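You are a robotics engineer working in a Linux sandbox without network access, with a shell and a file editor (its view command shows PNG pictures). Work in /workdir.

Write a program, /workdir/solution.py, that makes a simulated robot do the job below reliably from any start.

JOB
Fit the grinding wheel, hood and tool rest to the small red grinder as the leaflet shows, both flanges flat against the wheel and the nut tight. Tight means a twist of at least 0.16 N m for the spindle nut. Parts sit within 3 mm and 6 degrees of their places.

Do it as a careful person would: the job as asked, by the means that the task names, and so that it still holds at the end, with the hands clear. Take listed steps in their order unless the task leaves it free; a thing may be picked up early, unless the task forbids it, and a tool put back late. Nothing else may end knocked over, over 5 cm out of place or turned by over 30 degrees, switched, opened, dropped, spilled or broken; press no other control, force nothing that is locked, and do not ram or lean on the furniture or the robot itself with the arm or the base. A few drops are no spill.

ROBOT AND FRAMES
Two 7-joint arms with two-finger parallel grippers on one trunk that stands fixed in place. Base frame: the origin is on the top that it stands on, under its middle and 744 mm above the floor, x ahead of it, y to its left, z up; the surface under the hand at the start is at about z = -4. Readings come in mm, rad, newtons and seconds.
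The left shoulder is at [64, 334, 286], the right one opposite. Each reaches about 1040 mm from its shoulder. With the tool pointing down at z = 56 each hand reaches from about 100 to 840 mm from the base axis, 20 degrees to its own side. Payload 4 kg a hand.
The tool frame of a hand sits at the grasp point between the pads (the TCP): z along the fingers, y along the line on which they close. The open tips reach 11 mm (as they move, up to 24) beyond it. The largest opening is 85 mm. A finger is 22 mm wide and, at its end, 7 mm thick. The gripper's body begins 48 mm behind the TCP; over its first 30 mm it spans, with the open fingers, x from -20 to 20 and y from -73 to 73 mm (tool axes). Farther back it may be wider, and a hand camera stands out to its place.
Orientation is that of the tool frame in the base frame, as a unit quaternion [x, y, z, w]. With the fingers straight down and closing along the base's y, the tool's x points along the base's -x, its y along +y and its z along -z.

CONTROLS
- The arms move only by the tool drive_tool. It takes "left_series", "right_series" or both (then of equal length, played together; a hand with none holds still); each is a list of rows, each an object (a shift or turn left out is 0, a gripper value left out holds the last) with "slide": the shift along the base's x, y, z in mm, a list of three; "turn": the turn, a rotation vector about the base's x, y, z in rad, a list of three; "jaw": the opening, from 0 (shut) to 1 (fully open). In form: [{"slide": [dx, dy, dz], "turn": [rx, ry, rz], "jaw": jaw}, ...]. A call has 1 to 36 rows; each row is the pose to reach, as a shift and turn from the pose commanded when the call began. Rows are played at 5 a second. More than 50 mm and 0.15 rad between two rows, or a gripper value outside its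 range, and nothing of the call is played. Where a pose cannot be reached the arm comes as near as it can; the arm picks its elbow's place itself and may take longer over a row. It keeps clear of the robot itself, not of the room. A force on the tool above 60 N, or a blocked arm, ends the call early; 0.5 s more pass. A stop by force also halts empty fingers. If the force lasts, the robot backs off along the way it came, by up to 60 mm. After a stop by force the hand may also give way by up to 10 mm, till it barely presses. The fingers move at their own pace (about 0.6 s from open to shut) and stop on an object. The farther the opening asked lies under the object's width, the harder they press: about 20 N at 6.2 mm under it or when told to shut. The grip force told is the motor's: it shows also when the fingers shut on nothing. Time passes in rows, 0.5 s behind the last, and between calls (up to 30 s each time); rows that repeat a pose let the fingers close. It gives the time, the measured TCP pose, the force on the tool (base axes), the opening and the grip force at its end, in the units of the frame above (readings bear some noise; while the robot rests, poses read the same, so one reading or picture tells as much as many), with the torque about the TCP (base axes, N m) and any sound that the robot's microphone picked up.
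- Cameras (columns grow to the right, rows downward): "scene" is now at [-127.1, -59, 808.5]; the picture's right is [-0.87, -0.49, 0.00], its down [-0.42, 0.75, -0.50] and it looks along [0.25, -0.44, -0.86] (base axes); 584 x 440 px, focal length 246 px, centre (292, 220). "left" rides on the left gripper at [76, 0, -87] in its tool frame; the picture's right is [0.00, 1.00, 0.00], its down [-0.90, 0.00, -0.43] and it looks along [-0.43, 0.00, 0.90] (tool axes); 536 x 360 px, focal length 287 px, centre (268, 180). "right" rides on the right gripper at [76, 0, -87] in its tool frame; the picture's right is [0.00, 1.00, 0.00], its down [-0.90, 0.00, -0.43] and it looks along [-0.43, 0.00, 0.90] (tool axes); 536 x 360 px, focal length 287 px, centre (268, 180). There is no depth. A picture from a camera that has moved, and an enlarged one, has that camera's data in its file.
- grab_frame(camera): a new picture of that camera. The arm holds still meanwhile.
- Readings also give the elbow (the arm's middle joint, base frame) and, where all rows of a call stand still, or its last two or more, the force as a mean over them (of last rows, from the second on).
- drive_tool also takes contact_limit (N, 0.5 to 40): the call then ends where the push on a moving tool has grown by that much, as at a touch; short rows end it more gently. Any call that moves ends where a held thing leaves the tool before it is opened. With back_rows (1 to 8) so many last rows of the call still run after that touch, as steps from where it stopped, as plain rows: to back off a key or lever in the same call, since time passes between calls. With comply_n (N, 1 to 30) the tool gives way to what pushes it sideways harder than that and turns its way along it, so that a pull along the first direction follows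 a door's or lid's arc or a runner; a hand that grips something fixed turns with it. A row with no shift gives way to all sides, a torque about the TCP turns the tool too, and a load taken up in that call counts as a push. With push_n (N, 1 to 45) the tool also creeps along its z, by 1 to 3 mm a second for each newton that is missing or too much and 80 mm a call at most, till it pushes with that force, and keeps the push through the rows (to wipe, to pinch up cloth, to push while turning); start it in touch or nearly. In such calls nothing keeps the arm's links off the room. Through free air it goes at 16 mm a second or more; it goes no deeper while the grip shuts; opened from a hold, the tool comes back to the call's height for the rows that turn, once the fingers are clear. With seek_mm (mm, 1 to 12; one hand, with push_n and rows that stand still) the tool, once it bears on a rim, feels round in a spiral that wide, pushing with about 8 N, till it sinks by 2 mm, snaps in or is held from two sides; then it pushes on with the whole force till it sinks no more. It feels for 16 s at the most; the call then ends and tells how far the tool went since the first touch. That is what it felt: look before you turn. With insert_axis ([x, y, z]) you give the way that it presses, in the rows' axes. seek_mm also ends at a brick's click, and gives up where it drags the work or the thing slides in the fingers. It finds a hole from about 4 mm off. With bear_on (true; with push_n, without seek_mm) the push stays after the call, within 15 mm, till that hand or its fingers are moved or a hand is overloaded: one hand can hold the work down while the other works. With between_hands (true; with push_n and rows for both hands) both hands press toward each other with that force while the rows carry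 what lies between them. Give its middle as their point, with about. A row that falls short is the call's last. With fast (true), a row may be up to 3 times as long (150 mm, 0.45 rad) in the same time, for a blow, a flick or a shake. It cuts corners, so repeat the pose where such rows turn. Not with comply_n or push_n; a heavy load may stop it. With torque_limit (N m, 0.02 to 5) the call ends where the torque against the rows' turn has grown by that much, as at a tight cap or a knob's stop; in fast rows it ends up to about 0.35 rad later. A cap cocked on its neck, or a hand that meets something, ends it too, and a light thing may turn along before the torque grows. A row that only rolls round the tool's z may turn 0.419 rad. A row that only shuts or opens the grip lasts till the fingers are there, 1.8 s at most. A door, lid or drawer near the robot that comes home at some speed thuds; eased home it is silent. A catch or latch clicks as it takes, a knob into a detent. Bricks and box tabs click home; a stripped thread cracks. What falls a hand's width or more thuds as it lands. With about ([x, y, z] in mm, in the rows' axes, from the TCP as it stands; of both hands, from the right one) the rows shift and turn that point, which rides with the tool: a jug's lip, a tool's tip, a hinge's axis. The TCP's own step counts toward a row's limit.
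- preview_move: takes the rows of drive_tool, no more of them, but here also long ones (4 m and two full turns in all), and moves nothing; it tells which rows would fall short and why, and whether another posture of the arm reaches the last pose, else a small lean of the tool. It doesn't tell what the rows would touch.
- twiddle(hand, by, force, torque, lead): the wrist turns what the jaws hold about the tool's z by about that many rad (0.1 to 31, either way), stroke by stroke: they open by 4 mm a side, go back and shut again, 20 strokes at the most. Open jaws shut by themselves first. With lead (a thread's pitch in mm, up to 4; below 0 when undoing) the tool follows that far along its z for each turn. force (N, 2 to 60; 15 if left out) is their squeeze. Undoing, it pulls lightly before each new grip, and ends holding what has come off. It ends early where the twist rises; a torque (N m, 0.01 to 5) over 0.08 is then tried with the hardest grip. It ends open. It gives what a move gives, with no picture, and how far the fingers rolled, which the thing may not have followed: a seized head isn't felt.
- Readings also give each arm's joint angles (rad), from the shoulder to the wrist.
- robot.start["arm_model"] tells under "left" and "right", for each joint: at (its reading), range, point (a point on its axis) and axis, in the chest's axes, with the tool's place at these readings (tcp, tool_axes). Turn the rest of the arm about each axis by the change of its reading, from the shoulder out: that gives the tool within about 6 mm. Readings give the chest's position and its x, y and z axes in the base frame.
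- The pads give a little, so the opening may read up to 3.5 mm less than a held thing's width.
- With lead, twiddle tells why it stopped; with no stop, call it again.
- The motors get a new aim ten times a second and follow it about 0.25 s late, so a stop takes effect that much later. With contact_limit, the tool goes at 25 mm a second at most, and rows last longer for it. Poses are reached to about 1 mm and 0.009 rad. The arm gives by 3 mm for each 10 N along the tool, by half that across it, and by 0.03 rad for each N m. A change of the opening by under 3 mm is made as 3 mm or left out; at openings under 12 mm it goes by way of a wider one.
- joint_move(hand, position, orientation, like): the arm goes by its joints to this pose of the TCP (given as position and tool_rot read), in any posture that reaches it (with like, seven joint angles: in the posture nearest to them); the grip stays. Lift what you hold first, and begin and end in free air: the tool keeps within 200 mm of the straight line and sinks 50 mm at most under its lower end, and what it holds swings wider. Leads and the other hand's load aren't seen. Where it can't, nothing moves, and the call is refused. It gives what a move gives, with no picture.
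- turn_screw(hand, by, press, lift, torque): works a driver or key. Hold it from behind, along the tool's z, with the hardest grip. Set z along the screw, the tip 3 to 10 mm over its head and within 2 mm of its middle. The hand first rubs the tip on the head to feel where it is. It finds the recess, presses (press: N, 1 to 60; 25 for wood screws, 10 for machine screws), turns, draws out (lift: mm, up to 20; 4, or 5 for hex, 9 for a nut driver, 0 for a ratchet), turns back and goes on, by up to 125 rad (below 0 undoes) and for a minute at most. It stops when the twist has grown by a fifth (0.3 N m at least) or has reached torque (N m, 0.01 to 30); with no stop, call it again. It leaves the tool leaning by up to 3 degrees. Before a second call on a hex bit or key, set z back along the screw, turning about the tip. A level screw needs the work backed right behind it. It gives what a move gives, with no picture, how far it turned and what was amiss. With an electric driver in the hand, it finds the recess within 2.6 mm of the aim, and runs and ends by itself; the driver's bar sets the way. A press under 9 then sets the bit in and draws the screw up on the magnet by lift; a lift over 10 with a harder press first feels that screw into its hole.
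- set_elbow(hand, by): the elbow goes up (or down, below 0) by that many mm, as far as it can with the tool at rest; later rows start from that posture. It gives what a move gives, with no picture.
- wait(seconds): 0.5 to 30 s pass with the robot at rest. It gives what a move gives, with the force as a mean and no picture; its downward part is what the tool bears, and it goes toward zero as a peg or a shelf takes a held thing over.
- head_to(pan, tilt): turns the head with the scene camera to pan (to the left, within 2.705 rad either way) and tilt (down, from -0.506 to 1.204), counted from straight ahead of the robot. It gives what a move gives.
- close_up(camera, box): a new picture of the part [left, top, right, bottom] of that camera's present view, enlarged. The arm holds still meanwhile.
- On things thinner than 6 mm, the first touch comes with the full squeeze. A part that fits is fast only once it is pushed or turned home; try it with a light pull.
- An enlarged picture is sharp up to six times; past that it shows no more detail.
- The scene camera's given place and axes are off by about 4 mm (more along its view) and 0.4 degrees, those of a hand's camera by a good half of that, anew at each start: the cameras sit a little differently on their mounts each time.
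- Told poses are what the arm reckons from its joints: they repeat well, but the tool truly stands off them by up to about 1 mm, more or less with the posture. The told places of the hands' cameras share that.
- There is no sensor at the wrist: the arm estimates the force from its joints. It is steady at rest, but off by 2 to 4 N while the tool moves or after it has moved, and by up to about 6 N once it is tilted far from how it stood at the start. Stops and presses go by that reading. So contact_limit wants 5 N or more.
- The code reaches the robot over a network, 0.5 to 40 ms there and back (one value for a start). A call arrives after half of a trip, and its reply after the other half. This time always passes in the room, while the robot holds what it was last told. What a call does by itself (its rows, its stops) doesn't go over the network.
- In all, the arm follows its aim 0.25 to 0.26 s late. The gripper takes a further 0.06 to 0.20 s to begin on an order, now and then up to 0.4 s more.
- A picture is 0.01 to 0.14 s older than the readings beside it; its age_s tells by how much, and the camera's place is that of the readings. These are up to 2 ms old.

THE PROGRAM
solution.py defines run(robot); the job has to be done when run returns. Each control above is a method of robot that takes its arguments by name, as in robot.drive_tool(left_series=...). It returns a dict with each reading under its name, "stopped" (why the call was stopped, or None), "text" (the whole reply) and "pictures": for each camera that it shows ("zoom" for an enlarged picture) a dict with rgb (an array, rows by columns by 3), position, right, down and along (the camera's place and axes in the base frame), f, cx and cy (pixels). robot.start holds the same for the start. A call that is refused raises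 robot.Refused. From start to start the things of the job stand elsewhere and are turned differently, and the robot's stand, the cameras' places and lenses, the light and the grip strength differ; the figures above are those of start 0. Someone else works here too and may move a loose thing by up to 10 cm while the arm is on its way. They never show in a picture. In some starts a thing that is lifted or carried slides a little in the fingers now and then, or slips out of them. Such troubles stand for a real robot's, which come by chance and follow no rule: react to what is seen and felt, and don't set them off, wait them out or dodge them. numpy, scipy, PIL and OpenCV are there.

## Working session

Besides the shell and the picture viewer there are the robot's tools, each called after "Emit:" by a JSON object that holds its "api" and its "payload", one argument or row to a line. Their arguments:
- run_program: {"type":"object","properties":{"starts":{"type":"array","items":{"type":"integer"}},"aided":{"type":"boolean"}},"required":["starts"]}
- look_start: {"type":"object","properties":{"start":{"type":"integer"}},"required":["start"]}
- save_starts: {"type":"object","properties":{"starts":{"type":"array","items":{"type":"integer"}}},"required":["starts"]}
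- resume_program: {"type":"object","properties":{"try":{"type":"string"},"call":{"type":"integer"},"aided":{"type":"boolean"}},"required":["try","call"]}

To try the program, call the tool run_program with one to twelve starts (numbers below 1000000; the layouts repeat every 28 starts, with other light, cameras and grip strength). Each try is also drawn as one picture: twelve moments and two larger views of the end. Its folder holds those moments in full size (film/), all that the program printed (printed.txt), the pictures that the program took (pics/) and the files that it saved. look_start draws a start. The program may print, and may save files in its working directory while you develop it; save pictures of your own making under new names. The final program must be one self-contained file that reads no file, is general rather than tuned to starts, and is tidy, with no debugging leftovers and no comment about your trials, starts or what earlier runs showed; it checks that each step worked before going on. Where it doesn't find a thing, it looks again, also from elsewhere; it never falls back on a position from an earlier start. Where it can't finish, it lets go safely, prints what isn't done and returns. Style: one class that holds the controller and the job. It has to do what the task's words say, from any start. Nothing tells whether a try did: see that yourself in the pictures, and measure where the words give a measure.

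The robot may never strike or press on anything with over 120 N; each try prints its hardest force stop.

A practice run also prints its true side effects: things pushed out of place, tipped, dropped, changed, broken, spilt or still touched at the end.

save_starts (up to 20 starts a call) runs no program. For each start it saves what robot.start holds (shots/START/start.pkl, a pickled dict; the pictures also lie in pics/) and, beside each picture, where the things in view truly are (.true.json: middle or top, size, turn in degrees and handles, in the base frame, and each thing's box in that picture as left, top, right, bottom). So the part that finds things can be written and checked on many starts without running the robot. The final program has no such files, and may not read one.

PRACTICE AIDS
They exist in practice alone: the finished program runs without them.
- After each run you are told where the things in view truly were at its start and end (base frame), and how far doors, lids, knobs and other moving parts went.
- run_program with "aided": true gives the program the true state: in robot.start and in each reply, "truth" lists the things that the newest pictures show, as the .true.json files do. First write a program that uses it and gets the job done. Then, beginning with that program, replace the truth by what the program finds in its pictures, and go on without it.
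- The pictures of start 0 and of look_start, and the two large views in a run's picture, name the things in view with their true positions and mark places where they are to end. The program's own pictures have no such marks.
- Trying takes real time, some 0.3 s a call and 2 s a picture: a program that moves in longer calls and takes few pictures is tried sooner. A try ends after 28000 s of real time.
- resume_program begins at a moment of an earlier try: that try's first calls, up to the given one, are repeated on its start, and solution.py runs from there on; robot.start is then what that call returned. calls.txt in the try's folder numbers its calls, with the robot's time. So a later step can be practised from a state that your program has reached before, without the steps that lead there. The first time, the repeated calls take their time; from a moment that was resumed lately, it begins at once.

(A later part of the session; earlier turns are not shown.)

```bash
cd /workdir && ls && wc -l src/*.py && cat mk.sh && cat src/g_job.py
```

```text
__pycache__
base.py
bz.py
dev.py
ed.py
ev.py
ex1.py
ex2.py
fitfing.py
fitgr.py
fithd.py
fitrk.py
hook.py
lay.py
lg.sh
log.txt
mh.py
mk.sh
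mont.py
old
ov.py
pics
rc.py
replay.py
rs.py
runs
rv.py
s3.sh
shots
show.py
sl.py
sm.sh
solution.py
src
start0
t.py
t2.py
tab.py
tmp
tr.py
tw.py
   91 src/a_geom.py
  116 src/b_shape.py
  115 src/c_kit.py
  280 src/d_vision.py
  107 src/e_arm.py
  106 src/f_grasp.py
  879 src/g_job.py
 1694 total
#!/bin/bash
cd /workdir; if [ "$1" = final ]; then cat src/[a-z]_*.py > solution.py; else cat src/[a-z]_*.py hook.py $1 > solution.py; fi; python -m py_compile solution.py && (python -m pyflakes solution.py 2>/dev/null | head; wc -l solution.py)
# ---------------------------------------------------------------- the job

COARSE, FINE = (5, 3, 2, 1.2, 0.7, 0.4), (2, 1.3, 0.8, 0.5, 0.3, 0.15)
IMPOSSIBLE, REGRASP, GENTLE, TIGHT = 9, 3, 14, 0.16
Held = collections.namedtuple("Held", "name pose width")


class Trouble(Exception):
    """A step did not work."""


class Stuck(Trouble):
    """The arm does not get where it should."""


class Lost(Trouble):
    """A thing is nowhere to be found."""


MISHAPS = (Trouble, ValueError)  # the latter comes from pictures that nothing can be made of


class Fitter:
    """Drives the robot, keeps track of where things are, and does the job."""

    def __init__(self, robot):
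        self.robot, self.state = robot, robot.start
        self.hand, self.parked, self.held = HANDS[0], set(), None
        self.aim = {hand: self.tool(hand) for hand in HANDS}
        self.shoulder = {hand: np.array([*robot.start["arm_model"][hand]["point"][0][:2], 0])
                         + robot.start["chest position"] for hand in HANDS}
        self.home = {hand: polar(self.shoulder[hand], self.aim[hand], 0)[0] for hand in HANDS}
        self.lens = {hand: inverse(self.aim[hand]) @ view_of(robot.start["pictures"][hand])["camera"]
                     for hand in HANDS}
        self.mount = {camera: np.eye(4) for camera in (*HANDS, "scene")}
        self.size, self.bench, self.racked = 1.0, -4.0, list(STACK)
        self.things = {"bench": (BENCH, shift(z=self.bench)), "trunk": (TRUNK, np.eye(4))}
        self.open_room, self.bare, self.blocked = np.zeros(len(COMPASS)), [], []
        for hand in HANDS:
            self.things[hand] = (COLUMN, shift(*self.shoulder[hand][:2]) @ turn(-np.pi / 2 * Y))
            self.note_open([self.shoulder[hand], self.aim[hand][:3, 3], -200 * X])

    # ------------------------------------------------------------ moving

    def call(self, control, **arguments):
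        try:
            reply = getattr(self.robot, control)(**arguments)
        except self.robot.Refused as refusal:
            raise Stuck(f"{control} was refused: {refusal}") from refusal
        if "right_position" in reply:
            self.state = reply
        return reply

    def tool(self, hand=None):
        hand = hand or self.hand
        return pose_of(self.state[hand + "_position"], Rotation.from_quat(self.state[hand + "_tool_rot"]).as_matrix())

    def reading(self, name):
        return np.array(self.state[f"{self.hand}_{name}"])

    def lag(self):
        """The shift and turn by which the tool stands off its aim."""
        return difference(self.aim[self.hand], self.tool())

    def play(self, poses, opening=None, **feeling):
        """Drives the working hand through the poses. Only a move that feels its way may end early."""
        jaw = {} if opening is None else {"jaw": float(min(opening / FULL_OPENING, 1))}
        for first in range(0, len(poses), 36):
            steps = [difference(self.aim[self.hand], pose) for pose in poses[first:first + 36]]
            rows = [{"slide": slide.tolist(), "turn": spin.tolist(), **jaw} for slide, spin in steps]
            stopped = self.call("drive_tool", **{self.hand + "_series": rows}, **feeling)["stopped"]
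            self.aim[self.hand] = self.tool() if stopped else nudged(self.aim[self.hand], *steps[-1])
            if self.held and abs(self.reading("gripper_width") - self.held.width) > 1.5:
                self.held = self.held._replace(width=self.reading("gripper_width"))
                raise Trouble(f"the {self.held.name} has slipped")
            if stopped and not feeling:
                raise Stuck(stopped)
            if stopped:
                return

    def move(self, goal, step=40, **options):
        """Drives the working hand to the goal in a straight line, by so many mm a row."""
        start = self.aim[self.hand]
        slide, spin = difference(start, goal)
        count = int(max(np.linalg.norm(slide), 290 * np.linalg.norm(spin)) / step) + 1
        self.play([nudged(start, slide * k / count, spin * k / count) for k in range(1, count + 1)], **options)

    def slide(self, way, **options):
        self.move(nudged(self.aim[self.hand], way), **options)

    def jaw(self, opening):
        self.play([self.aim[self.hand]], opening)

    def by_joints(self, goal, joints):
        stopped = self.call("joint_move", hand=self.hand, position=goal[:3, 3].tolist(),
                            orientation=Rotation.from_matrix(goal[:3, :3]).as_quat().tolist(),
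                            like=(joints * JOINT_SIGNS[self.hand]).tolist())["stopped"]
        self.aim[self.hand] = self.tool() if stopped else goal
        if stopped:
            raise Stuck(stopped)

    def posture(self, course):
        """Joint angles for the first pose of a course, with the upper arm not rolled over."""
        joints = strain(self.shoulder[self.hand], np.array([course]))[1][0]
        if abs(joints[2]) > np.pi / 2:
            joints[:3] = wrap(joints[0] + np.pi), -joints[1], wrap(joints[2] + np.pi)
        return joints

    def travel(self, course, opening=None):
        """Takes the working hand up, round its shoulder and down to the first pose of a course."""
        shoulder, goal, joints = self.shoulder[self.hand], course[0], self.posture(course)
        last_joint = self.reading("joint angles")[6] * JOINT_SIGNS[self.hand][6]
        ends = [(self.aim[self.hand], last_joint), (goal, joints[6])]

        def arc(level, hump, sag, sway, count):
            start, end = (polar(shoulder, shift(z=max(level - pose[2, 3], 0)) @ pose, last) for pose, last in ends)
            values = np.linspace(start, end, count)
            values[:, :3] += np.outer(np.sin(np.linspace(0, np.pi, count)), (sway, -sag * values[:, 1].mean(), hump))
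            return [from_polar(shoulder, row) for row in values]

        shapes = np.array([(level, hump, *bow) for level in np.geomspace(55, 480, 14) for hump in (0, 130)
                           for bow in ((0, 0), (0.25, 0), (-0.3, 0), (0, 0.3), (0, -0.3))])
        arcs = np.array([arc(*shape, 14) for shape in shapes])
        crowding = self.crowding(arcs, hand_balls(self.held.width if self.held else FULL_OPENING) + (0, 0, 0, 6, 15))
        if self.held:
            load = carry(self.held.pose, PARTS[self.held.name].model["edge"][::5, :3])
            crowding += self.crowding(shift(z=-12) @ arcs, np.column_stack([load, np.full((len(load), 2), 6)]))
        stretch = strain(shoulder, arcs.reshape(-1, 1, 4, 4))[0].reshape(len(arcs), -1)
        tightest = crowding.max(1).clip(min(crowding[0, [0, -1]].max(), 1))
        best = np.argmin(tightest + crowding.mean(1) + 0.3 * (stretch.mean(1) + stretch.max(1).clip(1))
                         + np.abs(shapes) @ (0.002, 0.002, 0.2, 0.3))
        step = GENTLE if self.held or tightest[best] > 0.8 else 40
        strides = np.linalg.norm([difference(*pair) for pair in itertools.pairwise(arc(*shapes[best], 21))], axis=2)
        poses = arc(*shapes[best], int(20 * (strides * (1, 300)).max() / step) + 2)
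        try:
            self.move(poses[0], step)
            self.play(poses[1:], opening)
            self.arrive(self.posture([poses[-1], *course]))
            self.move(goal, step)
            self.arrive(joints)
        except Stuck:
            self.blocked.append(goal)
            raise

    def arrive(self, joints):
        """Finishes by the joints a move that fell short, unless something is in the way."""
        (slide, spin), force = self.lag(), self.reading("contact_force")
        if np.linalg.norm(force) > 22:
            self.move(nudged(self.tool(), 30 * unit(force)), GENTLE)
            raise Stuck("something is in the hand's way")
        if np.linalg.norm(slide) > 2.2 or np.linalg.norm(spin) > 0.03:
            self.by_joints(self.aim[self.hand], joints)

    def park(self):
        """Folds the working arm up over its column, on the side where it began."""
        base = shift(*self.shoulder[self.hand]) @ turn(self.home[self.hand] * Z)
        if self.parked or self.aim[self.hand][2, 3] < 300:
            self.travel([base @ shift(360, 0, 120) @ DOWN])
        self.by_joints(base @ shift(z=UPPER_ARM) @ turn(0.3 * Y) @ shift(z=FOREARM) @ turn(1.8 * Y)
                       @ shift(z=HAND) @ ABOUT_FACE, np.array([self.home[self.hand], 0, 0, 0.3, 0, 1.8, 0]))
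        self.parked.add(self.hand)

    def use(self, hand):
        """Makes this hand the working one, with the other out of the way."""
        if hand != self.hand and self.hand not in self.parked:
            self.park()
        self.hand = hand
        if hand in self.parked:
            ready = shift(*self.shoulder[hand]) @ turn(self.home[hand] * Z) @ shift(360, 0, 120) @ DOWN
            try:
                self.by_joints(ready, self.posture([ready]))
            except Trouble:
                self.move(ready)
            self.parked.remove(hand)

    # ------------------------------------------------------------ keeping clear

    def note_open(self, points, margin=110):
        """Widens the part of the room that is known to be free of walls."""
        self.open_room = np.maximum(self.open_room, (points @ COMPASS.T).max(0) + margin)

    def beyond(self, points):
        """How far points lie outside the open room."""
        return (points @ COMPASS.T - self.open_room).max(-1)

    def room(self, points, enough=np.inf, skip=()):
        """How far points are from the nearest thing."""
        return functools.reduce(np.minimum, (gaps(*thing, points, enough)
                                             for name, thing in self.things.items() if name not in skip))

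    def crowding(self, tools, balls, skip=()):
        """A cost for each tool pose, by how near the balls that it carries come to anything."""
        points = balls[:, :3] @ np.swapaxes(tools[..., :3, :3], -1, -2) + tools[..., None, :3, 3]
        radii, wanted = balls[:, 3:].T
        large = radii > 0.4 * radii.max()
        beyond = self.beyond(points[..., large, :]) + radii[large]
        return (squeeze(self.room(points, radii + wanted, skip) - radii, wanted).max(-1)
                + (beyond.max(-1).clip(0) / 25) ** 2)

    def effort(self, courses, widths, skip=()):
        """The cost of each course for each hand, with the fingers at these openings."""
        courses = np.array(courses)
        balls = np.unique(np.vstack([hand_balls(width) for width in widths]), axis=0)
        crowding = self.crowding(courses, balls, skip).max(1)
        for pose in self.blocked:
            crowding += 3 * np.exp(-(((courses - pose) / (0.4, 0.4, 0.4, 40)) ** 2).sum((2, 3))).max(1)
        return np.array([strain(self.shoulder[hand], courses)[0] + crowding for hand in HANDS])

    def choose(self, costs):
        """Takes up the hand with the cheapest option, and returns that option's number."""
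        costs = costs + [[0.4 * (hand in self.parked)] for hand in HANDS]
        side, option = np.unravel_index(costs.argmin(), costs.shape)
        if costs[side, option] > IMPOSSIBLE:
            raise Trouble("neither hand gets there")
        self.use(HANDS[side])
        return option

    # ------------------------------------------------------------ looking

    def picture(self, camera=None, box=None):
        camera = camera or self.hand
        screens = [thing for name, thing in self.things.items() if name not in ("bench", "trunk")]
        if camera in HANDS:
            screens += [self.things["trunk"], (fingers(self.state[camera + "_gripper_width"]), self.tool(camera))]
        if box is None:
            picture = self.call("grab_frame", camera=camera)["pictures"][camera]
        else:
            picture = self.call("close_up", camera=camera, box=box)["pictures"]["zoom"]
        return dict(view_of(picture, self.mount[camera], screens), source=camera)

    def blank_view(self):
        """The working hand's camera as it stands now, for choosing a close-up without a new picture."""
        return dict(view_of(self.robot.start["pictures"][self.hand]), source=self.hand,
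                    camera=self.tool() @ self.lens[self.hand] @ self.mount[self.hand])

    def enlarge(self, view, points, margin):
        """A close-up, from where the view was taken, of these points and margin mm round them."""
        frame = np.array(view["rgb"].shape[1::-1])
        pixels = project(view, points)
        margin *= view["f"] / np.linalg.norm(np.mean(points, 0) - view["camera"][:3, 3])
        low, high = (pixels.min(0) - margin).clip(0, frame), (pixels.max(0) + margin).clip(0, frame)
        extent = frame * np.clip(((high - low) / frame).max(), 0.2, 1)
        corner = ((low + high - extent) / 2).clip(0, frame - extent)
        return self.picture(view["source"], [int(edge) for edge in (*corner, *(corner + extent))])

    def calibrate(self):
        """Finds how the working hand's camera sits on its mount, from where it sees the fingers."""
        shots = []
        for opening, box in ((30, [148, 160, 388, 320]), (FULL_OPENING, None)):
            self.jaw(opening)
            view = dict(self.picture(box=box), screens=())
            shots.append((view, fingers(float(self.reading("gripper_width"))), self.tool()))

        def mount(values):
            return shift(*values[:3]) @ turn_about(110 * Z, values[3:])

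        def attempt(guess):
            values, counts = fit(lambda trial: [(dict(view, camera=view["camera"] @ guess @ mount(trial)), *rest)
                                                for view, *rest in shots], (3, 3, 4, 0.002, 0.002, 0.004), (3, *FINE))
            return share(counts), guess @ mount(values)

        guesses = [shift(z=along) for along in (-4, 4)]
        self.mount[self.hand] = self.mount[self.hand] @ best_of(map(attempt, guesses))[1]

    def look_at(self, points, distance, earlier=(), lowest=0):
        """Brings a hand camera to where it sees the points, away from the earlier views if it can."""
        target = np.mean(points, 0)
        ways = [(0, 0)] + list(itertools.product((0.3, 0.6), np.arange(8) * np.pi / 4))
        cameras = np.array([shift(*target) @ turn(bearing * Z) @ turn(tilt * Y) @ shift(z=distance)
                            @ turn(spin * Z) @ DOWN @ turn(-0.08 * X)
                            for tilt, bearing in ways for spin in np.arange(12) * np.pi / 6])
< truncated lines 325-631 >
...ool
        self.move(goal, contact_limit=8)
        if np.linalg.norm(difference(self.tool(), goal)[0]) > 2.5:
            self.blocked.append(goal)
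            raise Trouble(f"the fingers do not get round the {name}")
        self.jaw(0)
        width = self.reading("gripper_width")
        if abs(width - grasp.width) > min(4, 0.7 * grasp.width):
            raise Trouble(f"the fingers missed the {name}")
        held = inverse(self.tool()) @ pose
        self.held = Held(name, shift(y=inverse(grasp.tool)[1, 3] - held[1, 3]) @ held, width)
        self.forget(name)
        if self.on_spindle(pose) and name in STACK:
            self.slide(difference(pose, self.stages(name)[0] @ self.way_in(name)[0])[0], step=4)
        else:
            self.slide(32 * (unit(pose[:3, 2]) if name == "hood" and upright(pose) else Z), step=8)

    def forget(self, name):
        """Strikes a part off the map, and returns its last pose."""
        self.racked = [part for part in self.racked if part != name]
        return self.things.pop(name)[1]

    def set_down(self, goal):
        """Brings the held part to a pose on the bench."""
        tool = goal @ inverse(rigid(self.held.pose))
        self.travel([shift(z=30) @ tool, tool])
        self.move(shift(z=-1.5) @ tool, step=2, contact_limit=7)

    def let_go(self):
        """Opens the fingers a little and draws the hand back along them."""
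        if self.held:
            self.things[self.held.name] = (PARTS[self.held.name].model, self.tool() @ self.held.pose)
            self.held = None
        self.move(self.tool())
        self.jaw(self.reading("gripper_width") + PLAY)
        self.move(self.aim[self.hand] @ APPROACH[1], step=10)

    def free_hand(self):
        """Leaves what the hand still holds where it cannot fall, and draws the hand back."""
        for _ in range(3):
            try:
                if self.held and self.reading("gripper_width") > 1 and not (
                        self.held.name in STACK and self.on_spindle(self.tool() @ self.held.pose)):
                    name, pose, width = self.held
                    goals = self.resting_poses(name, self.tool()[:3, 3])
                    costs = self.ease(name, goals, [Grasp(inverse(rigid(pose)), float(width), 0)], after=APPROACH)
                    self.set_down(goals[costs[HANDS.index(self.hand)].argmin()])
                return self.let_go()
            except Trouble as trouble:
                print(trouble)

    # ------------------------------------------------------------ fitting a part

    def measure_held(self):
        """Measures, in the same pictures, how the part has slid or swung in the fingers and where the grinder is."""
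        name, tool = self.held.name, self.tool()
        model, guess = PARTS[name].model, tool @ self.held.pose
        wide = self.picture()
        views = [wide, self.enlarge(wide, carry(guess, model["edge"][:, :3]), 20)]
        pads = tool @ shift(z=tip_reach(self.held.width) - 7) @ turn(np.arctan2(-tool[2, 0], -tool[2, 2]) * Y)

        def slipped(slip, swing, give=1, flip=ALONE):
            spread = (0.04 + abs(swing), 0.3, 0.03 + 2 * give, 0.007, 0.0005 + 0.05 * give, 0.003, 0.005)
            start, local = pads @ shift(z=slip) @ turn(swing * Y), inverse(pads) @ guess @ flip
            confirmed, moved = refine(views[1:], [(model, local)], start, spread, FINE, pads[:3, :3])
            placed, doubt = rigid(moved) @ local, 0.15 + 0.003 * slip + 0.1 * (abs(swing) + (flip is ABOUT_FACE))
            return confirmed + resemblance(views[1], model, placed) - give * doubt, placed

        swings = [0] if name in STACK else (0, -0.12, 0.12)
        best = best_of([slipped(0, 0, give=0), slipped(0, 0, flip=ABOUT_FACE)]
                       + [slipped(slip, swing) for slip in range(0, 28, 4) for swing in swings])
        if best[0] < 1.2:
            swings = np.linspace(-1.5, 1.5, 16)
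            best = best_of([best] + [slipped(slip, swing) for slip in (0, 6, 12) for swing in swings])
        confirmed, pose = best
        if confirmed < 0.6:
            raise Trouble(f"the {name} does not show in the fingers")
        self.held = self.held._replace(pose=inverse(tool) @ pose)
        if np.linalg.norm(difference(guess, pose)[1]) > 0.3:
            raise Trouble(f"the {name} is the wrong way round in the fingers")
        for view in views:
            view["screens"].append((model, pose))
        self.remeasure_grinder(views)

    def remeasure_grinder(self, views):
        confirmed, pose = refine(views, [(GRINDER, ALONE)], self.things["grinder"][1],
                                 (0.5, 0.5, 0, 0, 0, 0.001, 0), FINE)
        if confirmed > 0.3:
            self.things["grinder"] = (GRINDER, pose)

    def short_of(self, home, way):
        """How far the tool stands from a pose, along the way back from it."""
        return difference(home, self.tool())[0] @ way

    def push_home(self, home, way, margin, guided=np.inf):
        """Pushes the held part on, and lets the hand feel round where it catches within the guided stretch.
        Tells whether it got within margin of home."""
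        for _ in range(5):
            self.slide((margin - 3 - self.short_of(home, way)) * way, step=2, contact_limit=9)
            self.move(nudged(self.tool(), -5 * way), step=2)
            if self.short_of(home, way) > margin and self.lag()[0] @ way > 2.2:
                if self.short_of(home, way) > guided:
                    break
                self.play([self.tool()] * 5, push_n=10, seek_mm=5, insert_axis=(-way).tolist())
            if self.short_of(home, way) < margin:
                return self.short_of(home, way) > -8
        return False

    def ease_on_wheel(self, home, way):
        """The wheel would tip in the fingers under a push, so it is tried lightly on the bush, place by place."""
        meeting = PARTS["wheel"].width * self.size
        for across, up, _ in (0 * Z, *circle(0, 1.6)[1::3], *circle(0, 3)[::2]):
            end = nudged(home, across * np.cross(way, Z) + up * Z)
            self.move(nudged(end, (meeting + 3) * way), step=3)
            self.move(nudged(end, (meeting - 6) * way), step=2)
            if self.lag()[0] @ way < 2.4:
                self.move(nudged(self.tool(), -(self.short_of(home, way) + 1) * way), step=2)
                if self.short_of(home, way) < 4.5:
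                    return True
        return False

    def start_thread(self, way):
        """Turns the nut onto the thread, and tells by a light pull whether it has taken."""
        self.slide(-3.5 * way, step=2)
        self.play([self.round_spindle(-0.12 * k) @ self.aim[self.hand] for k in range(1, 6)])
        self.move(nudged(self.tool(), 5 * way), step=2)
        return self.lag()[0] @ way < -2.5

    def insert(self, name, goal):
        """Brings the held part to its seat."""
        rolled = inverse(self.way_in(name)[0]) @ goal
        self.travel(self.stages(name) @ goal @ inverse(rigid(self.held.pose)))
        for aside in (0, 0, 0) if name in STACK else (0, *circle(0, 3.5)[1::3], *circle(0, 7)[::2]):
            self.measure_held()
            seat, way, gate = self.way_in(name)
            home = nudged(seat, aside) @ rolled @ inverse(rigid(self.held.pose))
            self.move(nudged(home, (gate + 4) * way), GENTLE)
            if name == "wheel":
                done = self.ease_on_wheel(home, way)
            elif name == "nut":
                done = self.push_home(home, way, gate - 4.5) and self.start_thread(way)
            else:
                done = self.push_home(home, way, 3, np.inf if name in STACK else gate / 2)
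            if done:
                return
            self.slide((gate + 10 - self.short_of(home, way)) * way, step=4)
        self.blocked.append(home)
        raise Trouble(f"the {name} does not go to its seat")

    def off_seat(self, name):
        """How far, in mm and rad, a part stood from its seat when it was last seen."""
        seat, middle = self.way_in(name)[0], shift(*self.size * PARTS[name].model["middle"])
        offsets = np.linalg.norm([difference(seat @ middle, pose @ middle)
                                  for pose in likenesses(name, self.things[name][1])], axis=2)
        return offsets[offsets[:, 1].argmin()]

    def seated(self, name):
        """A ring may stand farther out as long as the outer flange is still to push it home."""
        distance, angle = self.off_seat(name)
        return distance < (11 if name in STACK[:-2] else 4.5) and angle < 0.105

    def inspect(self, name):
        """Looks at a part that should be on its seat, and tells how far off it is."""
        seat, way, _ = self.way_in(name)
        if name in STACK:
            guess = nudged(seat, difference(seat, self.things[name][1])[0] @ way * way)
            spread = (1, 0.2, 0.1, 0, 0.01, 0.01, 0)
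        else:
            guess, spread = seat, (0.3, 0.5, 0.5, 0.01, 0.002, 0.01, 0) if name == "hood" else (1, 1, 0, 0, 0, 0.02, 0)
        self.sight(name, guess, spread, seat[:3, :3])
        return self.off_seat(name)[0]

    # ------------------------------------------------------------ tightening the nut

    def twist(self):
        """The torque on the tool about the spindle, in N m."""
        spindle = self.at_grinder()
        lever = (self.tool()[:3, 3] - spindle[:3, 3]) / 1000
        return spindle[:3, 0] @ (self.reading("torque") + np.cross(lever, self.reading("contact_force")))

    def reach_nut(self):
        """Puts the open fingers round the nut, and returns the poses of a stroke that turns it."""
        seat, width = self.way_in("nut")[0], PARTS["nut"].width * self.size
        options = [(shift(x=out) @ turn(lean * Y) @ side @ DOWN @ shift(z=over - tip_reach(width)),
                    np.linspace(middle + sweep / 2, middle - sweep / 2, int(sweep / 0.14) + 2),
                    out / 10 + 2 * lean ** 2 + 0.5 * (side is ABOUT_FACE) - sweep + middle ** 2 - over / 20)
                   for out, over in ((4, 8), (8, 8)) for lean in (0, 0.2, 0.4) for side in (ALONE, ABOUT_FACE)
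                   for sweep in (1.2, 0.8, 0.5) for middle in (0, -0.3, 0.3, -0.6, 0.6)]
        courses = [[seat @ turn(rolls[0] * X) @ tool @ APPROACH[1],
                    *(seat @ turn(roll * X) @ tool for roll in (rolls[0], rolls.mean(), rolls[-1]))]
                   for tool, rolls, _ in options]
        choice = self.choose(self.effort(courses, (width, width + PLAY), ["nut"]) + [cost for *_, cost in options])
        tool, rolls, _ = options[choice]
        self.travel(courses[choice], FULL_OPENING)
        self.remeasure_grinder([self.picture()])
        stroke = [self.way_in("nut")[0] @ turn(roll * X) @ tool for roll in rolls]
        self.move(stroke[0], GENTLE, opening=width + PLAY)
        return stroke

    def turn_nut(self, stroke, push):
        """Grips, turns, opens and goes back. Returns the twist that the grip bore at the stroke's end."""
        self.jaw(0)
        self.play([nudged(pose, -push * self.way_in("nut")[1]) for pose in stroke[1:]])
        loaded = self.twist()
        self.jaw(PARTS["nut"].width * self.size + PLAY)
        twist = loaded - self.twist()
        self.play(stroke[-2::-1])
        return twist

    def tighten(self):
        """Turns the nut down till it is seen to go no farther, and the twist is over what is asked."""
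        stroke = self.reach_nut()
        gap, stalled = self.inspect("nut"), []
        while len(stalled) < 5:
            rows, twists = 0, []
            while rows < 22:
                part = stroke[:4 + len(twists)] if gap < 3 and (stalled or max(twists, default=0) > 0.25) else stroke
                twists.append(self.turn_nut(part, 1 if gap < 6 else 3))
                rows += len(part) - 1
            before = self.things["nut"][1]
            gap = self.inspect("nut")
            advance = difference(self.things["nut"][1], before)[0] @ self.way_in("nut")[1]
            stalled = [] if advance > 0.35 else [*stalled, twists]
            if len(stalled) > 1 and gap < 3 and np.sort(np.hstack(stalled))[-2] > 1.25 * TIGHT:
                break
        else:
            if gap > 3:
                raise Trouble("the nut does not run down the thread")
            print("the nut turns no farther in the hardest grip, but its twist reads low")
        self.move(self.aim[self.hand] @ APPROACH[1], step=10)

    # ------------------------------------------------------------ the whole job

    def recover(self, name):
        """Empties the hand and looks for a part afresh, outward from where it last was."""
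        self.free_hand()
        if self.held:
            raise Trouble(f"the {name} cannot be put down")
        if name in self.racked:
            with contextlib.suppress(Lost):
                self.find("rack", [self.things["rack"][1][:3, 3]])
        last = self.forget(name)
        middle = carry(last, PARTS[name].model["middle"])
        try:
            self.locate(name, [middle, middle, *circle(middle, 170)[::4], *circle(middle, 360)[::2], middle], [last])
        finally:
            self.things.setdefault(name, (PARTS[name].model, last))

    def advance(self, name):
        """Takes a part one step toward its seat. Tells whether it is fitted then."""
        if not (self.on_spindle(self.things[name][1]) if name == "nut" else self.seated(name)):
            plan = self.plan(name)
            self.take(name, plan)
            if not plan.final:
                self.set_down(plan.goal)
                self.let_go()
                return False
            self.insert(name, plan.goal)
            self.let_go()
        if name == "nut":
            self.tighten()
        self.jaw(FULL_OPENING)
        self.inspect(name)
        if not self.seated(name):
            raise Trouble(f"the {name} is off its seat")
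        self.note(name, self.way_in(name)[0] @ sized(self.size))
        return True

    def fit_part(self, name):
        amiss = False
        for _ in range(24):
            try:
                if amiss:
                    self.recover(name)
                amiss = False
                if self.advance(name):
                    return
            except Lost:
                raise
            except MISHAPS as trouble:
                print(trouble)
                amiss = True
        raise Trouble(f"the {name} cannot be fitted")

    def work(self):
        left = list(PARTS)
        try:
            self.prepare()
            self.find_leaflets()
            self.survey()
            while left:
                self.fit_part(left[0])
                left.pop(0)
            self.look_at(carry(self.things["grinder"][1], WORKPLACE), 300)
            self.fit_part("hood")  # it sits loose, and may have been touched since
        except MISHAPS as trouble:
            print(f"{trouble}; not fitted: {', '.join(left) or 'nothing'}")
            self.free_hand()


def run(robot):
    Fitter(robot).work()
```

```bash
cd /workdir && sed -n 255,570p src/g_job.py
```

```text
            return shift(*values[:3]) @ turn_about(110 * Z, values[3:])

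        def attempt(guess):
            values, counts = fit(lambda trial: [(dict(view, camera=view["camera"] @ guess @ mount(trial)), *rest)
                                                for view, *rest in shots], (3, 3, 4, 0.002, 0.002, 0.004), (3, *FINE))
            return share(counts), guess @ mount(values)

        guesses = [shift(z=along) for along in (-4, 4)]
        self.mount[self.hand] = self.mount[self.hand] @ best_of(map(attempt, guesses))[1]

    def look_at(self, points, distance, earlier=(), lowest=0):
        """Brings a hand camera to where it sees the points, away from the earlier views if it can."""
        target = np.mean(points, 0)
        ways = [(0, 0)] + list(itertools.product((0.3, 0.6), np.arange(8) * np.pi / 4))
        cameras = np.array([shift(*target) @ turn(bearing * Z) @ turn(tilt * Y) @ shift(z=distance)
                            @ turn(spin * Z) @ DOWN @ turn(-0.08 * X)
                            for tilt, bearing in ways for spin in np.arange(12) * np.pi / 6])
        eyes, tools = cameras[:, :3, 3], cameras @ inverse(self.lens[self.hand])
        unseen = np.repeat([np.any([hidden(model, carry(inverse(pose), points), carry(inverse(pose), eye))
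                                    for model, pose in self.things.values()], 0).mean() for eye in eyes[::12]], 12)
        costs = self.effort(tools[:, None], [FULL_OPENING]) + 3 * unseen + 3 * (1 - unit(eyes - target)[:, 2])
        costs += 1 + tools[:, 2, 2] + ((lowest - tools[:, 2, 3]).clip(0) / 15) ** 2
        costs += [0.1 * np.linalg.norm(tools[:, :3, 0] - self.aim[hand][:3, 0], axis=1) for hand in HANDS]
        for view in earlier:
            costs += 2 * np.exp(8 * (unit(eyes - target) @ unit(view["camera"][:3, 3] - target) - 1))
        self.travel([tools[self.choose(costs)]], FULL_OPENING)
        view = self.picture()
        self.bare.append(bare_places(view, self.bench))
        return view

    def views_of(self, places, distance):
        """Yields views of the bench at these places, as far as a hand gets there."""
        views = []
        for place in places:
            centre = np.array([*place[:2], self.bench + 30])
            try:
                views.append(self.look_at(circle(centre, distance / 4), distance, views, self.bench + distance - 110))
            except Trouble:
                continue
            yield views[-1], centre

    def members(self, name):
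        if name == "rack":
            return [(RACK, ALONE)] + [(PARTS[part].model, in_rack(part)) for part in self.racked]
        return [({"grinder": GRINDER, "leaflet": LEAFLET}.get(name) or PARTS[name].model, ALONE)]

    def spot(self, name, view, centre, radius):
        """Searches a view for a thing that stands upright, and checks the likely places in close-ups.
        Returns the poses that hold, each after its score, the best first."""
        lifts, degrees, slack = {
            "grinder": ([shift(z=SPINDLE_HEIGHT) @ shift(x=75)], range(0, 360, 5), 6),
            "leaflet": ([sized(0.94), ALONE, sized(1.06)], range(-150, -29, 4), 8),
            "rack": ([ALONE], range(0, 360, 4), 5)}[name]
        stances = [shift(z=self.bench) @ turn(np.radians(angle) * Z) @ sized(self.size) @ lift
                   for angle in degrees for lift in lifts]
        members, spread = self.members(name), (5, 5, 3 * (name == "leaflet"), 0, 0, 0.1, 0.03 * (name != "rack"))
        guesses, found = search(view, members, stances, self.bench, slack, centre, radius), []
        for score, pose in guesses:
            if score > max(0.25, 0.7 * guesses[0][0]):
                pose = refine([view], members, pose, spread, (1.5 * slack, slack, *COARSE[1:4]))[1]
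                zoom = self.enlarge(view, carry(pose, members[0][0]["edge"][:, :3]), 20)
                confirmed, pose = refine([zoom], members, pose, spread, COARSE[1:])
                if confirmed > 0.4 + 0.15 * (name == "leaflet"):
                    found.append((confirmed + 0.5 * score, pose))
        return ranked(found)

    def note(self, name, pose):
        """Records where a thing is, and with it the things that go with it."""
        model = self.members(name)[0][0]
        self.things[name] = (model, pose)
        self.note_open(carry(pose, model["edge"][:, :3]), 110 if upright(pose) and name not in STACK else 15)
        if name == "rack":
            self.things.update({part: (PARTS[part].model, pose @ in_rack(part)) for part in self.racked})
        if name == "hood" and upright(pose) and pose[2, 3] < self.bench + 80:
            socket = carry(pose, (0, SOCKET_Y, -45))
            self.things["holder"] = (HOLDER, shift(*socket[:2], self.bench) @ turn(heading(pose) * Z)
                                     @ sized(self.size) @ shift(x=50))
        if name == "grinder":
            self.size = np.linalg.norm(pose[:3, 0])
            self.bench = pose[2, 3] - SPINDLE_HEIGHT * self.size
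            self.things["bench"] = (BENCH, shift(z=self.bench))

    def find(self, name, places):
        """Looks for the grinder or the rack round each of the places in turn."""
        for view, centre in self.views_of(places, 440):
            for _, pose in self.spot(name, view, centre, 330):
                return self.note(name, pose)
        raise Lost(f"the {name} is not to be found")

    def close_look(self, name, view, rough):
        """Fits a part in a close-up; it lies near the first of the rough poses, but any way round.
        Returns the best pose's resemblance, the close-up and the likely poses."""
        model, members = PARTS[name].model, self.members(name)
        middle, span = carry(rough[0], model["middle"]), np.linalg.norm(model["half"])
        zoom = dict(self.enlarge(view, [middle], 1.1 * span + 15), screens=())

        def fitted(guess, lean, blur):
            pose = refine([zoom], members, guess, (5, 5, 10, lean, lean, 0.2, 0), np.geomspace(blur, 0.25, 7))[1]
            return evidence(support(zoom, model, pose)), pose

        fits = []
        for tumbled in (False, True):
            stances = [shift(z=middle[2]) @ turn(angle * Z) @ attitude @ sized(self.size) @ shift(*-model["middle"])
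                       for attitude in attitudes(name, tumbled) for angle in np.arange(16) * np.pi / 8]
            found = search(zoom, members, stances, middle[2], span / 12, middle, 0.4 * span + 8, keep=8)
            fits += [fitted(guess, 0.2 * tumbled, span / 12) for guess in rough[:3] + [pose for _, pose in found]]
        for rocking in (0.25, 0.12):
            fits += [fitted(turn_about(carry(pose, model["middle"]), lean) @ pose, 0.2, span / 25)
                     for _, pose in distinct(fits, 2) for lean in circle(0, rocking)[::2]]
        poses = [pose for _, pose in distinct(fits, 6)]
        return resemblance(zoom, model, poses[0]), zoom, poses

    def second_look(self, name, zoom, poses):
        """Checks the poses from a close-up from another side. Returns the best one's resemblance, and it."""
        model = PARTS[name].model
        view = self.look_at(carry(poses[0], model["edge"][::7, :3]), 200 + np.linalg.norm(model["half"]), [zoom])
        _, other, more = self.close_look(name, view, poses)
        both, eyes = [zoom, other], np.array([zoom["camera"][:3, 3], other["camera"][:3, 3]])
        rays = np.array([carry(pose, model["middle"]) for pose in (poses[0], more[0])]) - eyes
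        crossing = eyes[0] + rays[0] * np.linalg.lstsq(rays.T, eyes[1] - eyes[0], rcond=None)[0][0]
        moved = [nudged(pose, crossing - carry(pose, model["middle"])) for pose in poses + more]
        best = best_of(triangulate(both, model, pose) for pose in poses[:2] + more[:2] + moved)
        if name == "tool rest" and upright(best[2]):  # it cannot stand with a slight lean
            erect = shift(*best[2][:3, 3]) @ turn(heading(best[2]) * Z) @ sized(self.size)
            best = triangulate(both, model, erect, 1e-7)
        return best[1:]

    def locate(self, name, places, likely=()):
        """Looks for a part round each of the places in turn, and measures it from two sides."""
        model, members = PARTS[name].model, self.members(name)
        span = np.linalg.norm(model["half"])
        distance, tried = min(12 * span + 30, 440), np.zeros((0, 3))
        stances = [shift(z=self.bench + 5) @ turn(angle * Z) @ sized(self.size) @ standing(model, attitude)
                   for attitude in attitudes(name) for angle in np.arange(0, 2 * np.pi, 2 / np.sqrt(span))]
        for view, centre in self.views_of(places, distance):
            found = search(view, members, stances, self.bench, 0.43 * np.sqrt(span), centre, 0.75 * distance, 60)
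            guesses, looks = [*likely, *(pose for score, pose in found if score > 0.65 * found[0][0])], []
            while guesses and len(looks) < 6:
                middles = np.array([carry(pose, model["middle"]) for pose in guesses])
                near = np.linalg.norm(middles - middles[0], axis=1) < 0.6 * span
                if (np.linalg.norm(tried - middles[0], axis=1) < 0.6 * span).sum() < 3:
                    looks.append(self.close_look(name, view, list(itertools.compress(guesses, near))))
                    tried = np.vstack([tried, middles[0]])
                guesses = list(itertools.compress(guesses, ~near))
            for confirmed, zoom, poses in ranked(looks)[:3]:
                with contextlib.suppress(Trouble):
                    if confirmed > 0.55:
                        confirmed, pose = self.second_look(name, zoom, poses)
                        if confirmed > 0.63:
                            return self.note(name, pose)
        raise Lost(f"the {name} is not to be found")

    def find_leaflets(self):
        """Looks round with the head for the leaflets, which stand in the arms' way."""
        pan, found = self.state["head pan, tilt"][0], []
        for swing in (0.7, 0):
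            self.call("head_to", pan=0.7 * pan + swing, tilt=0.75)
            view = self.picture("scene")
            found += self.spot("leaflet", view, on_level(view, view["centre"], 150), 520)
        for number, (_, pose) in enumerate(distinct(found, 3, 300, np.inf)):
            self.things[f"leaflet {number}"] = (dict(LEAFLET), pose)
            self.note_open(carry(pose, [(-130, 0, 0), (130, 0, 0)]))

    def measure_grinder(self):
        """Measures the grinder's place and the kit's size from three sides, and its height by touch."""
        views = []
        for _ in range(3):
            pose = self.things["grinder"][1]
            views.append(self.look_at(carry(pose, WORKPLACE), 250, views[::2]))
            views.append(self.enlarge(views[-1], carry(pose, [(-30, 0, 0), (SPINDLE_END, 0, 0)]), 30))
            confirmed, pose = refine(views, [(GRINDER, ALONE)], pose, (3, 3, 2, 0, 0, 0.03, 0.02), (3, *FINE))
            self.note("grinder", pose)
        if confirmed < 0.35:
            raise Trouble("the grinder does not look as it should")
        pose = nudged(pose, self.feel_spindle() * Z)
        self.note("grinder", refine(views, [(GRINDER, ALONE)], pose, (3, 3, 0, 0, 0, 0.03, 0.02), FINE)[1])

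    def feel_spindle(self):
        """Touches the spindle with shut fingers, and tells how much higher it is than it seemed."""
        top = self.at_grinder(40, 0, SPINDLE_RADIUS)
        tools = [top @ turn(angle * Z) @ DOWN @ shift(z=-tip_reach(0)) for angle in np.arange(8) * np.pi / 4]
        courses = [tool @ APPROACH[1:] for tool in tools]
        above, touching = course = courses[self.choose(self.effort(shift(z=5) @ courses, [0]))]
        self.travel(course, 0)
        self.move(nudged(touching, 7 * Z))
        self.slide(-18 * Z, step=2, contact_limit=6)
        rise = self.tool()[2, 3] - touching[2, 3]
        self.move(above)
        if abs(rise) > 6:
            raise Trouble("the spindle is not where it seemed to be")
        return rise

    def at_grinder(self, x=0.0, y=0.0, z=0.0):
        """The pose of a place on the grinder that is given at the kit's nominal size."""
        return rigid(self.things["grinder"][1] @ shift(x, y, z))

    def round_grinder(self, side):
        """Places to look at, first those on this side along the spindle."""
        return [self.at_grinder(side * x - 40, y)[:3, 3]
                for x, y in ((310, 20), (310, 20), (-310, 20), (560, 0), (0, 200), (0, -200), (-560, 0), (310, 20))]

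    def prepare(self):
        """Measures the hands' cameras and folds the arms out of the way."""
        for self.hand in HANDS:
            self.calibrate()
            self.parked.clear()
            self.park()
        self.parked.update(HANDS)

    def survey(self):
        """Finds the things of the job, beginning where the head looked at the start."""
        head = view_of(self.robot.start["pictures"]["scene"])
        gaze = on_level(head, head["centre"], self.bench)
        for _ in range(3):
            try:
                self.find("grinder", [gaze, gaze] + [(300, y) for y in (0, -400, 400, -650, 650)])
                self.measure_grinder()
                self.locate("hood", self.round_grinder(-1))
                self.locate("tool rest", [self.things["hood"][1][:3, 3], *self.round_grinder(-1)])
                return self.find("rack", self.round_grinder(1))
            except MISHAPS as trouble:
                print(trouble)
        raise Trouble("the kit is not all there")

    # ------------------------------------------------------------ planning

    def way_in(self, name):
        """A part's seat, the direction from which it comes, and how far out it meets its spindle or socket."""
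        part = PARTS[name]
        seat = self.at_grinder(*part.seat)
        if name not in STACK:
            return seat, Z, PEG_DEPTH * self.size
        return seat, seat[:3, 0], (SPINDLE_END - part.faces[0] - part.seat[0]) * self.size

    def round_spindle(self, angle):
        return self.at_grinder() @ turn(angle * X) @ inverse(self.at_grinder())

    def on_spindle(self, pose):
        x, y, z = carry(inverse(self.things["grinder"][1]), pose[:3, 3])
        return x < SPINDLE_END + 1 and np.hypot(y, z) < 8

    def stages(self, name):
        """How a part is moved off its seat where its way in begins, and where it ends."""
        _, way, gate = self.way_in(name)
        start = shift(*(gate + (14 if name in STACK else 25)) * way)
        if name != "nut":
            return np.array([start, ALONE])
        end = shift(*(THREAD_START - PARTS[name].seat[0]) * self.size * way)
        return np.array([start, end, self.round_spindle(-0.6) @ end])

    def ease(self, name, poses, ways, before=ALONE[None], after=ALONE[None]):
        """The cost of a course of the tool, by hand, by pose of the part and by grasp."""
        courses = before @ poses[:, None, None] @ np.array([way.tool for way in ways])[:, None] @ after
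        slant, widths = 1 + courses[..., 2, 2], np.array([way.width for way in ways])
        costs = np.full((len(HANDS), len(poses), len(ways)), np.inf)
        for width in set(widths):
            some = (slant.max(-1) < 0.75) & (widths == width)
            if some.any():
                costs[:, some] = self.effort(courses[some], (width, width + PLAY), [name])
        return np.where(costs < IMPOSSIBLE, costs + 3 * slant.mean(-1), np.inf)

    def resting_poses(self, name, near):
        """Poses in which a part can be left on bare places of the bench."""
        model, bare = PARTS[name].model, np.vstack(self.bare)
        if not len(bare):
            raise Trouble("the bench has no bare place")
        places = bare[:, :3] * (1, 1, 0) + self.bench * Z
        free = np.minimum(bare[:, 3], self.room(places + 10 * Z, skip=("bench", name)))
        costs = (squeeze(free - 0.7 * model["half"].max(), 80) + (self.beyond(places) / 150 + 2).clip(0) ** 2
                 + np.linalg.norm([places - near, places - self.at_grinder()[:3, 3]], axis=2).sum(0) / 600)
        poses = []
        for _ in range(5):
            place = places[costs.argmin()]
            costs = costs + 2 * (np.linalg.norm(places - place, axis=1) < 100)
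            poses += [shift(*place) @ turn(angle * Z) @ rigid(sized(self.size) @ standing(model, attitude))
                      for attitude in attitudes(name)[:{"hood": 3, "tool rest": 5}.get(name, 1)]
                      for angle in np.arange(8) * np.pi / 4]
        return np.array(poses)

    def plan(self, name):
        """The easiest way to take a part to its seat, or else to a pose from which it can get there."""
        ways, starts = grasps(name, self.size), likenesses(name, self.things[name][1])
        goals = np.array([self.way_in(name)[0] @ turn(roll * X) for roll in (ROLLS if name in STACK else [0])])
        own = np.add.outer([0.4 * (hand in self.parked) for hand in HANDS], [way.cost for way in ways])[:, None]
        take = self.ease(name, starts, ways, after=APPROACH) + own
        put = self.ease(name, goals, ways, before=self.stages(name))
        costs = take.min(1, keepdims=True) + put
        final = np.isfinite(costs).any()
        if not final:
            goals = self.resting_poses(name, starts[0, :3, 3])
            between = np.hstack([self.ease(name, some, ways, after=APPROACH[::2]) for some in np.split(goals, 10)])
            onward = put.min(1, keepdims=True)
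            for _ in range(3):
                remaining = (between + own + onward).min((0, 2))[:, None] + REGRASP
                onward = np.minimum(onward, (between + remaining).min(1, keepdims=True))
            costs = take.min(1, keepdims=True) + between + remaining
        side, goal, way = np.unravel_index(costs.argmin(), costs.shape)
        if np.isinf(costs.min()):
            raise Trouble(f"neither hand can take the {name} to its place")
        return Plan(HANDS[side], ways[way], starts[take[side, :, way].argmin()], goals[goal], final)

    # ------------------------------------------------------------ taking and leaving a part

    def sight(self, name, pose, spread, axes=np.eye(3)):
        """Looks closely at a part that should be near this pose, and returns its pose."""
        model, pose = PARTS[name].model, rigid(pose) @ sized(self.size)
        zoom = self.enlarge(self.blank_view(), carry(pose, model["edge"][:, :3]), 14)
        confirmed, pose = best_of(refine([zoom], [(model, ALONE)], pose, spread, blurs, axes)
                                  for blurs in ((3, *FINE), FINE[2:]))
        if confirmed < 0.4:
            raise Trouble(f"the {name} is not where it should be")
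        self.things[name] = (model, pose)
        return pose

    def take(self, name, plan):
        """Goes to a part, looks at it on the way down, grips it and lifts it clear."""
```

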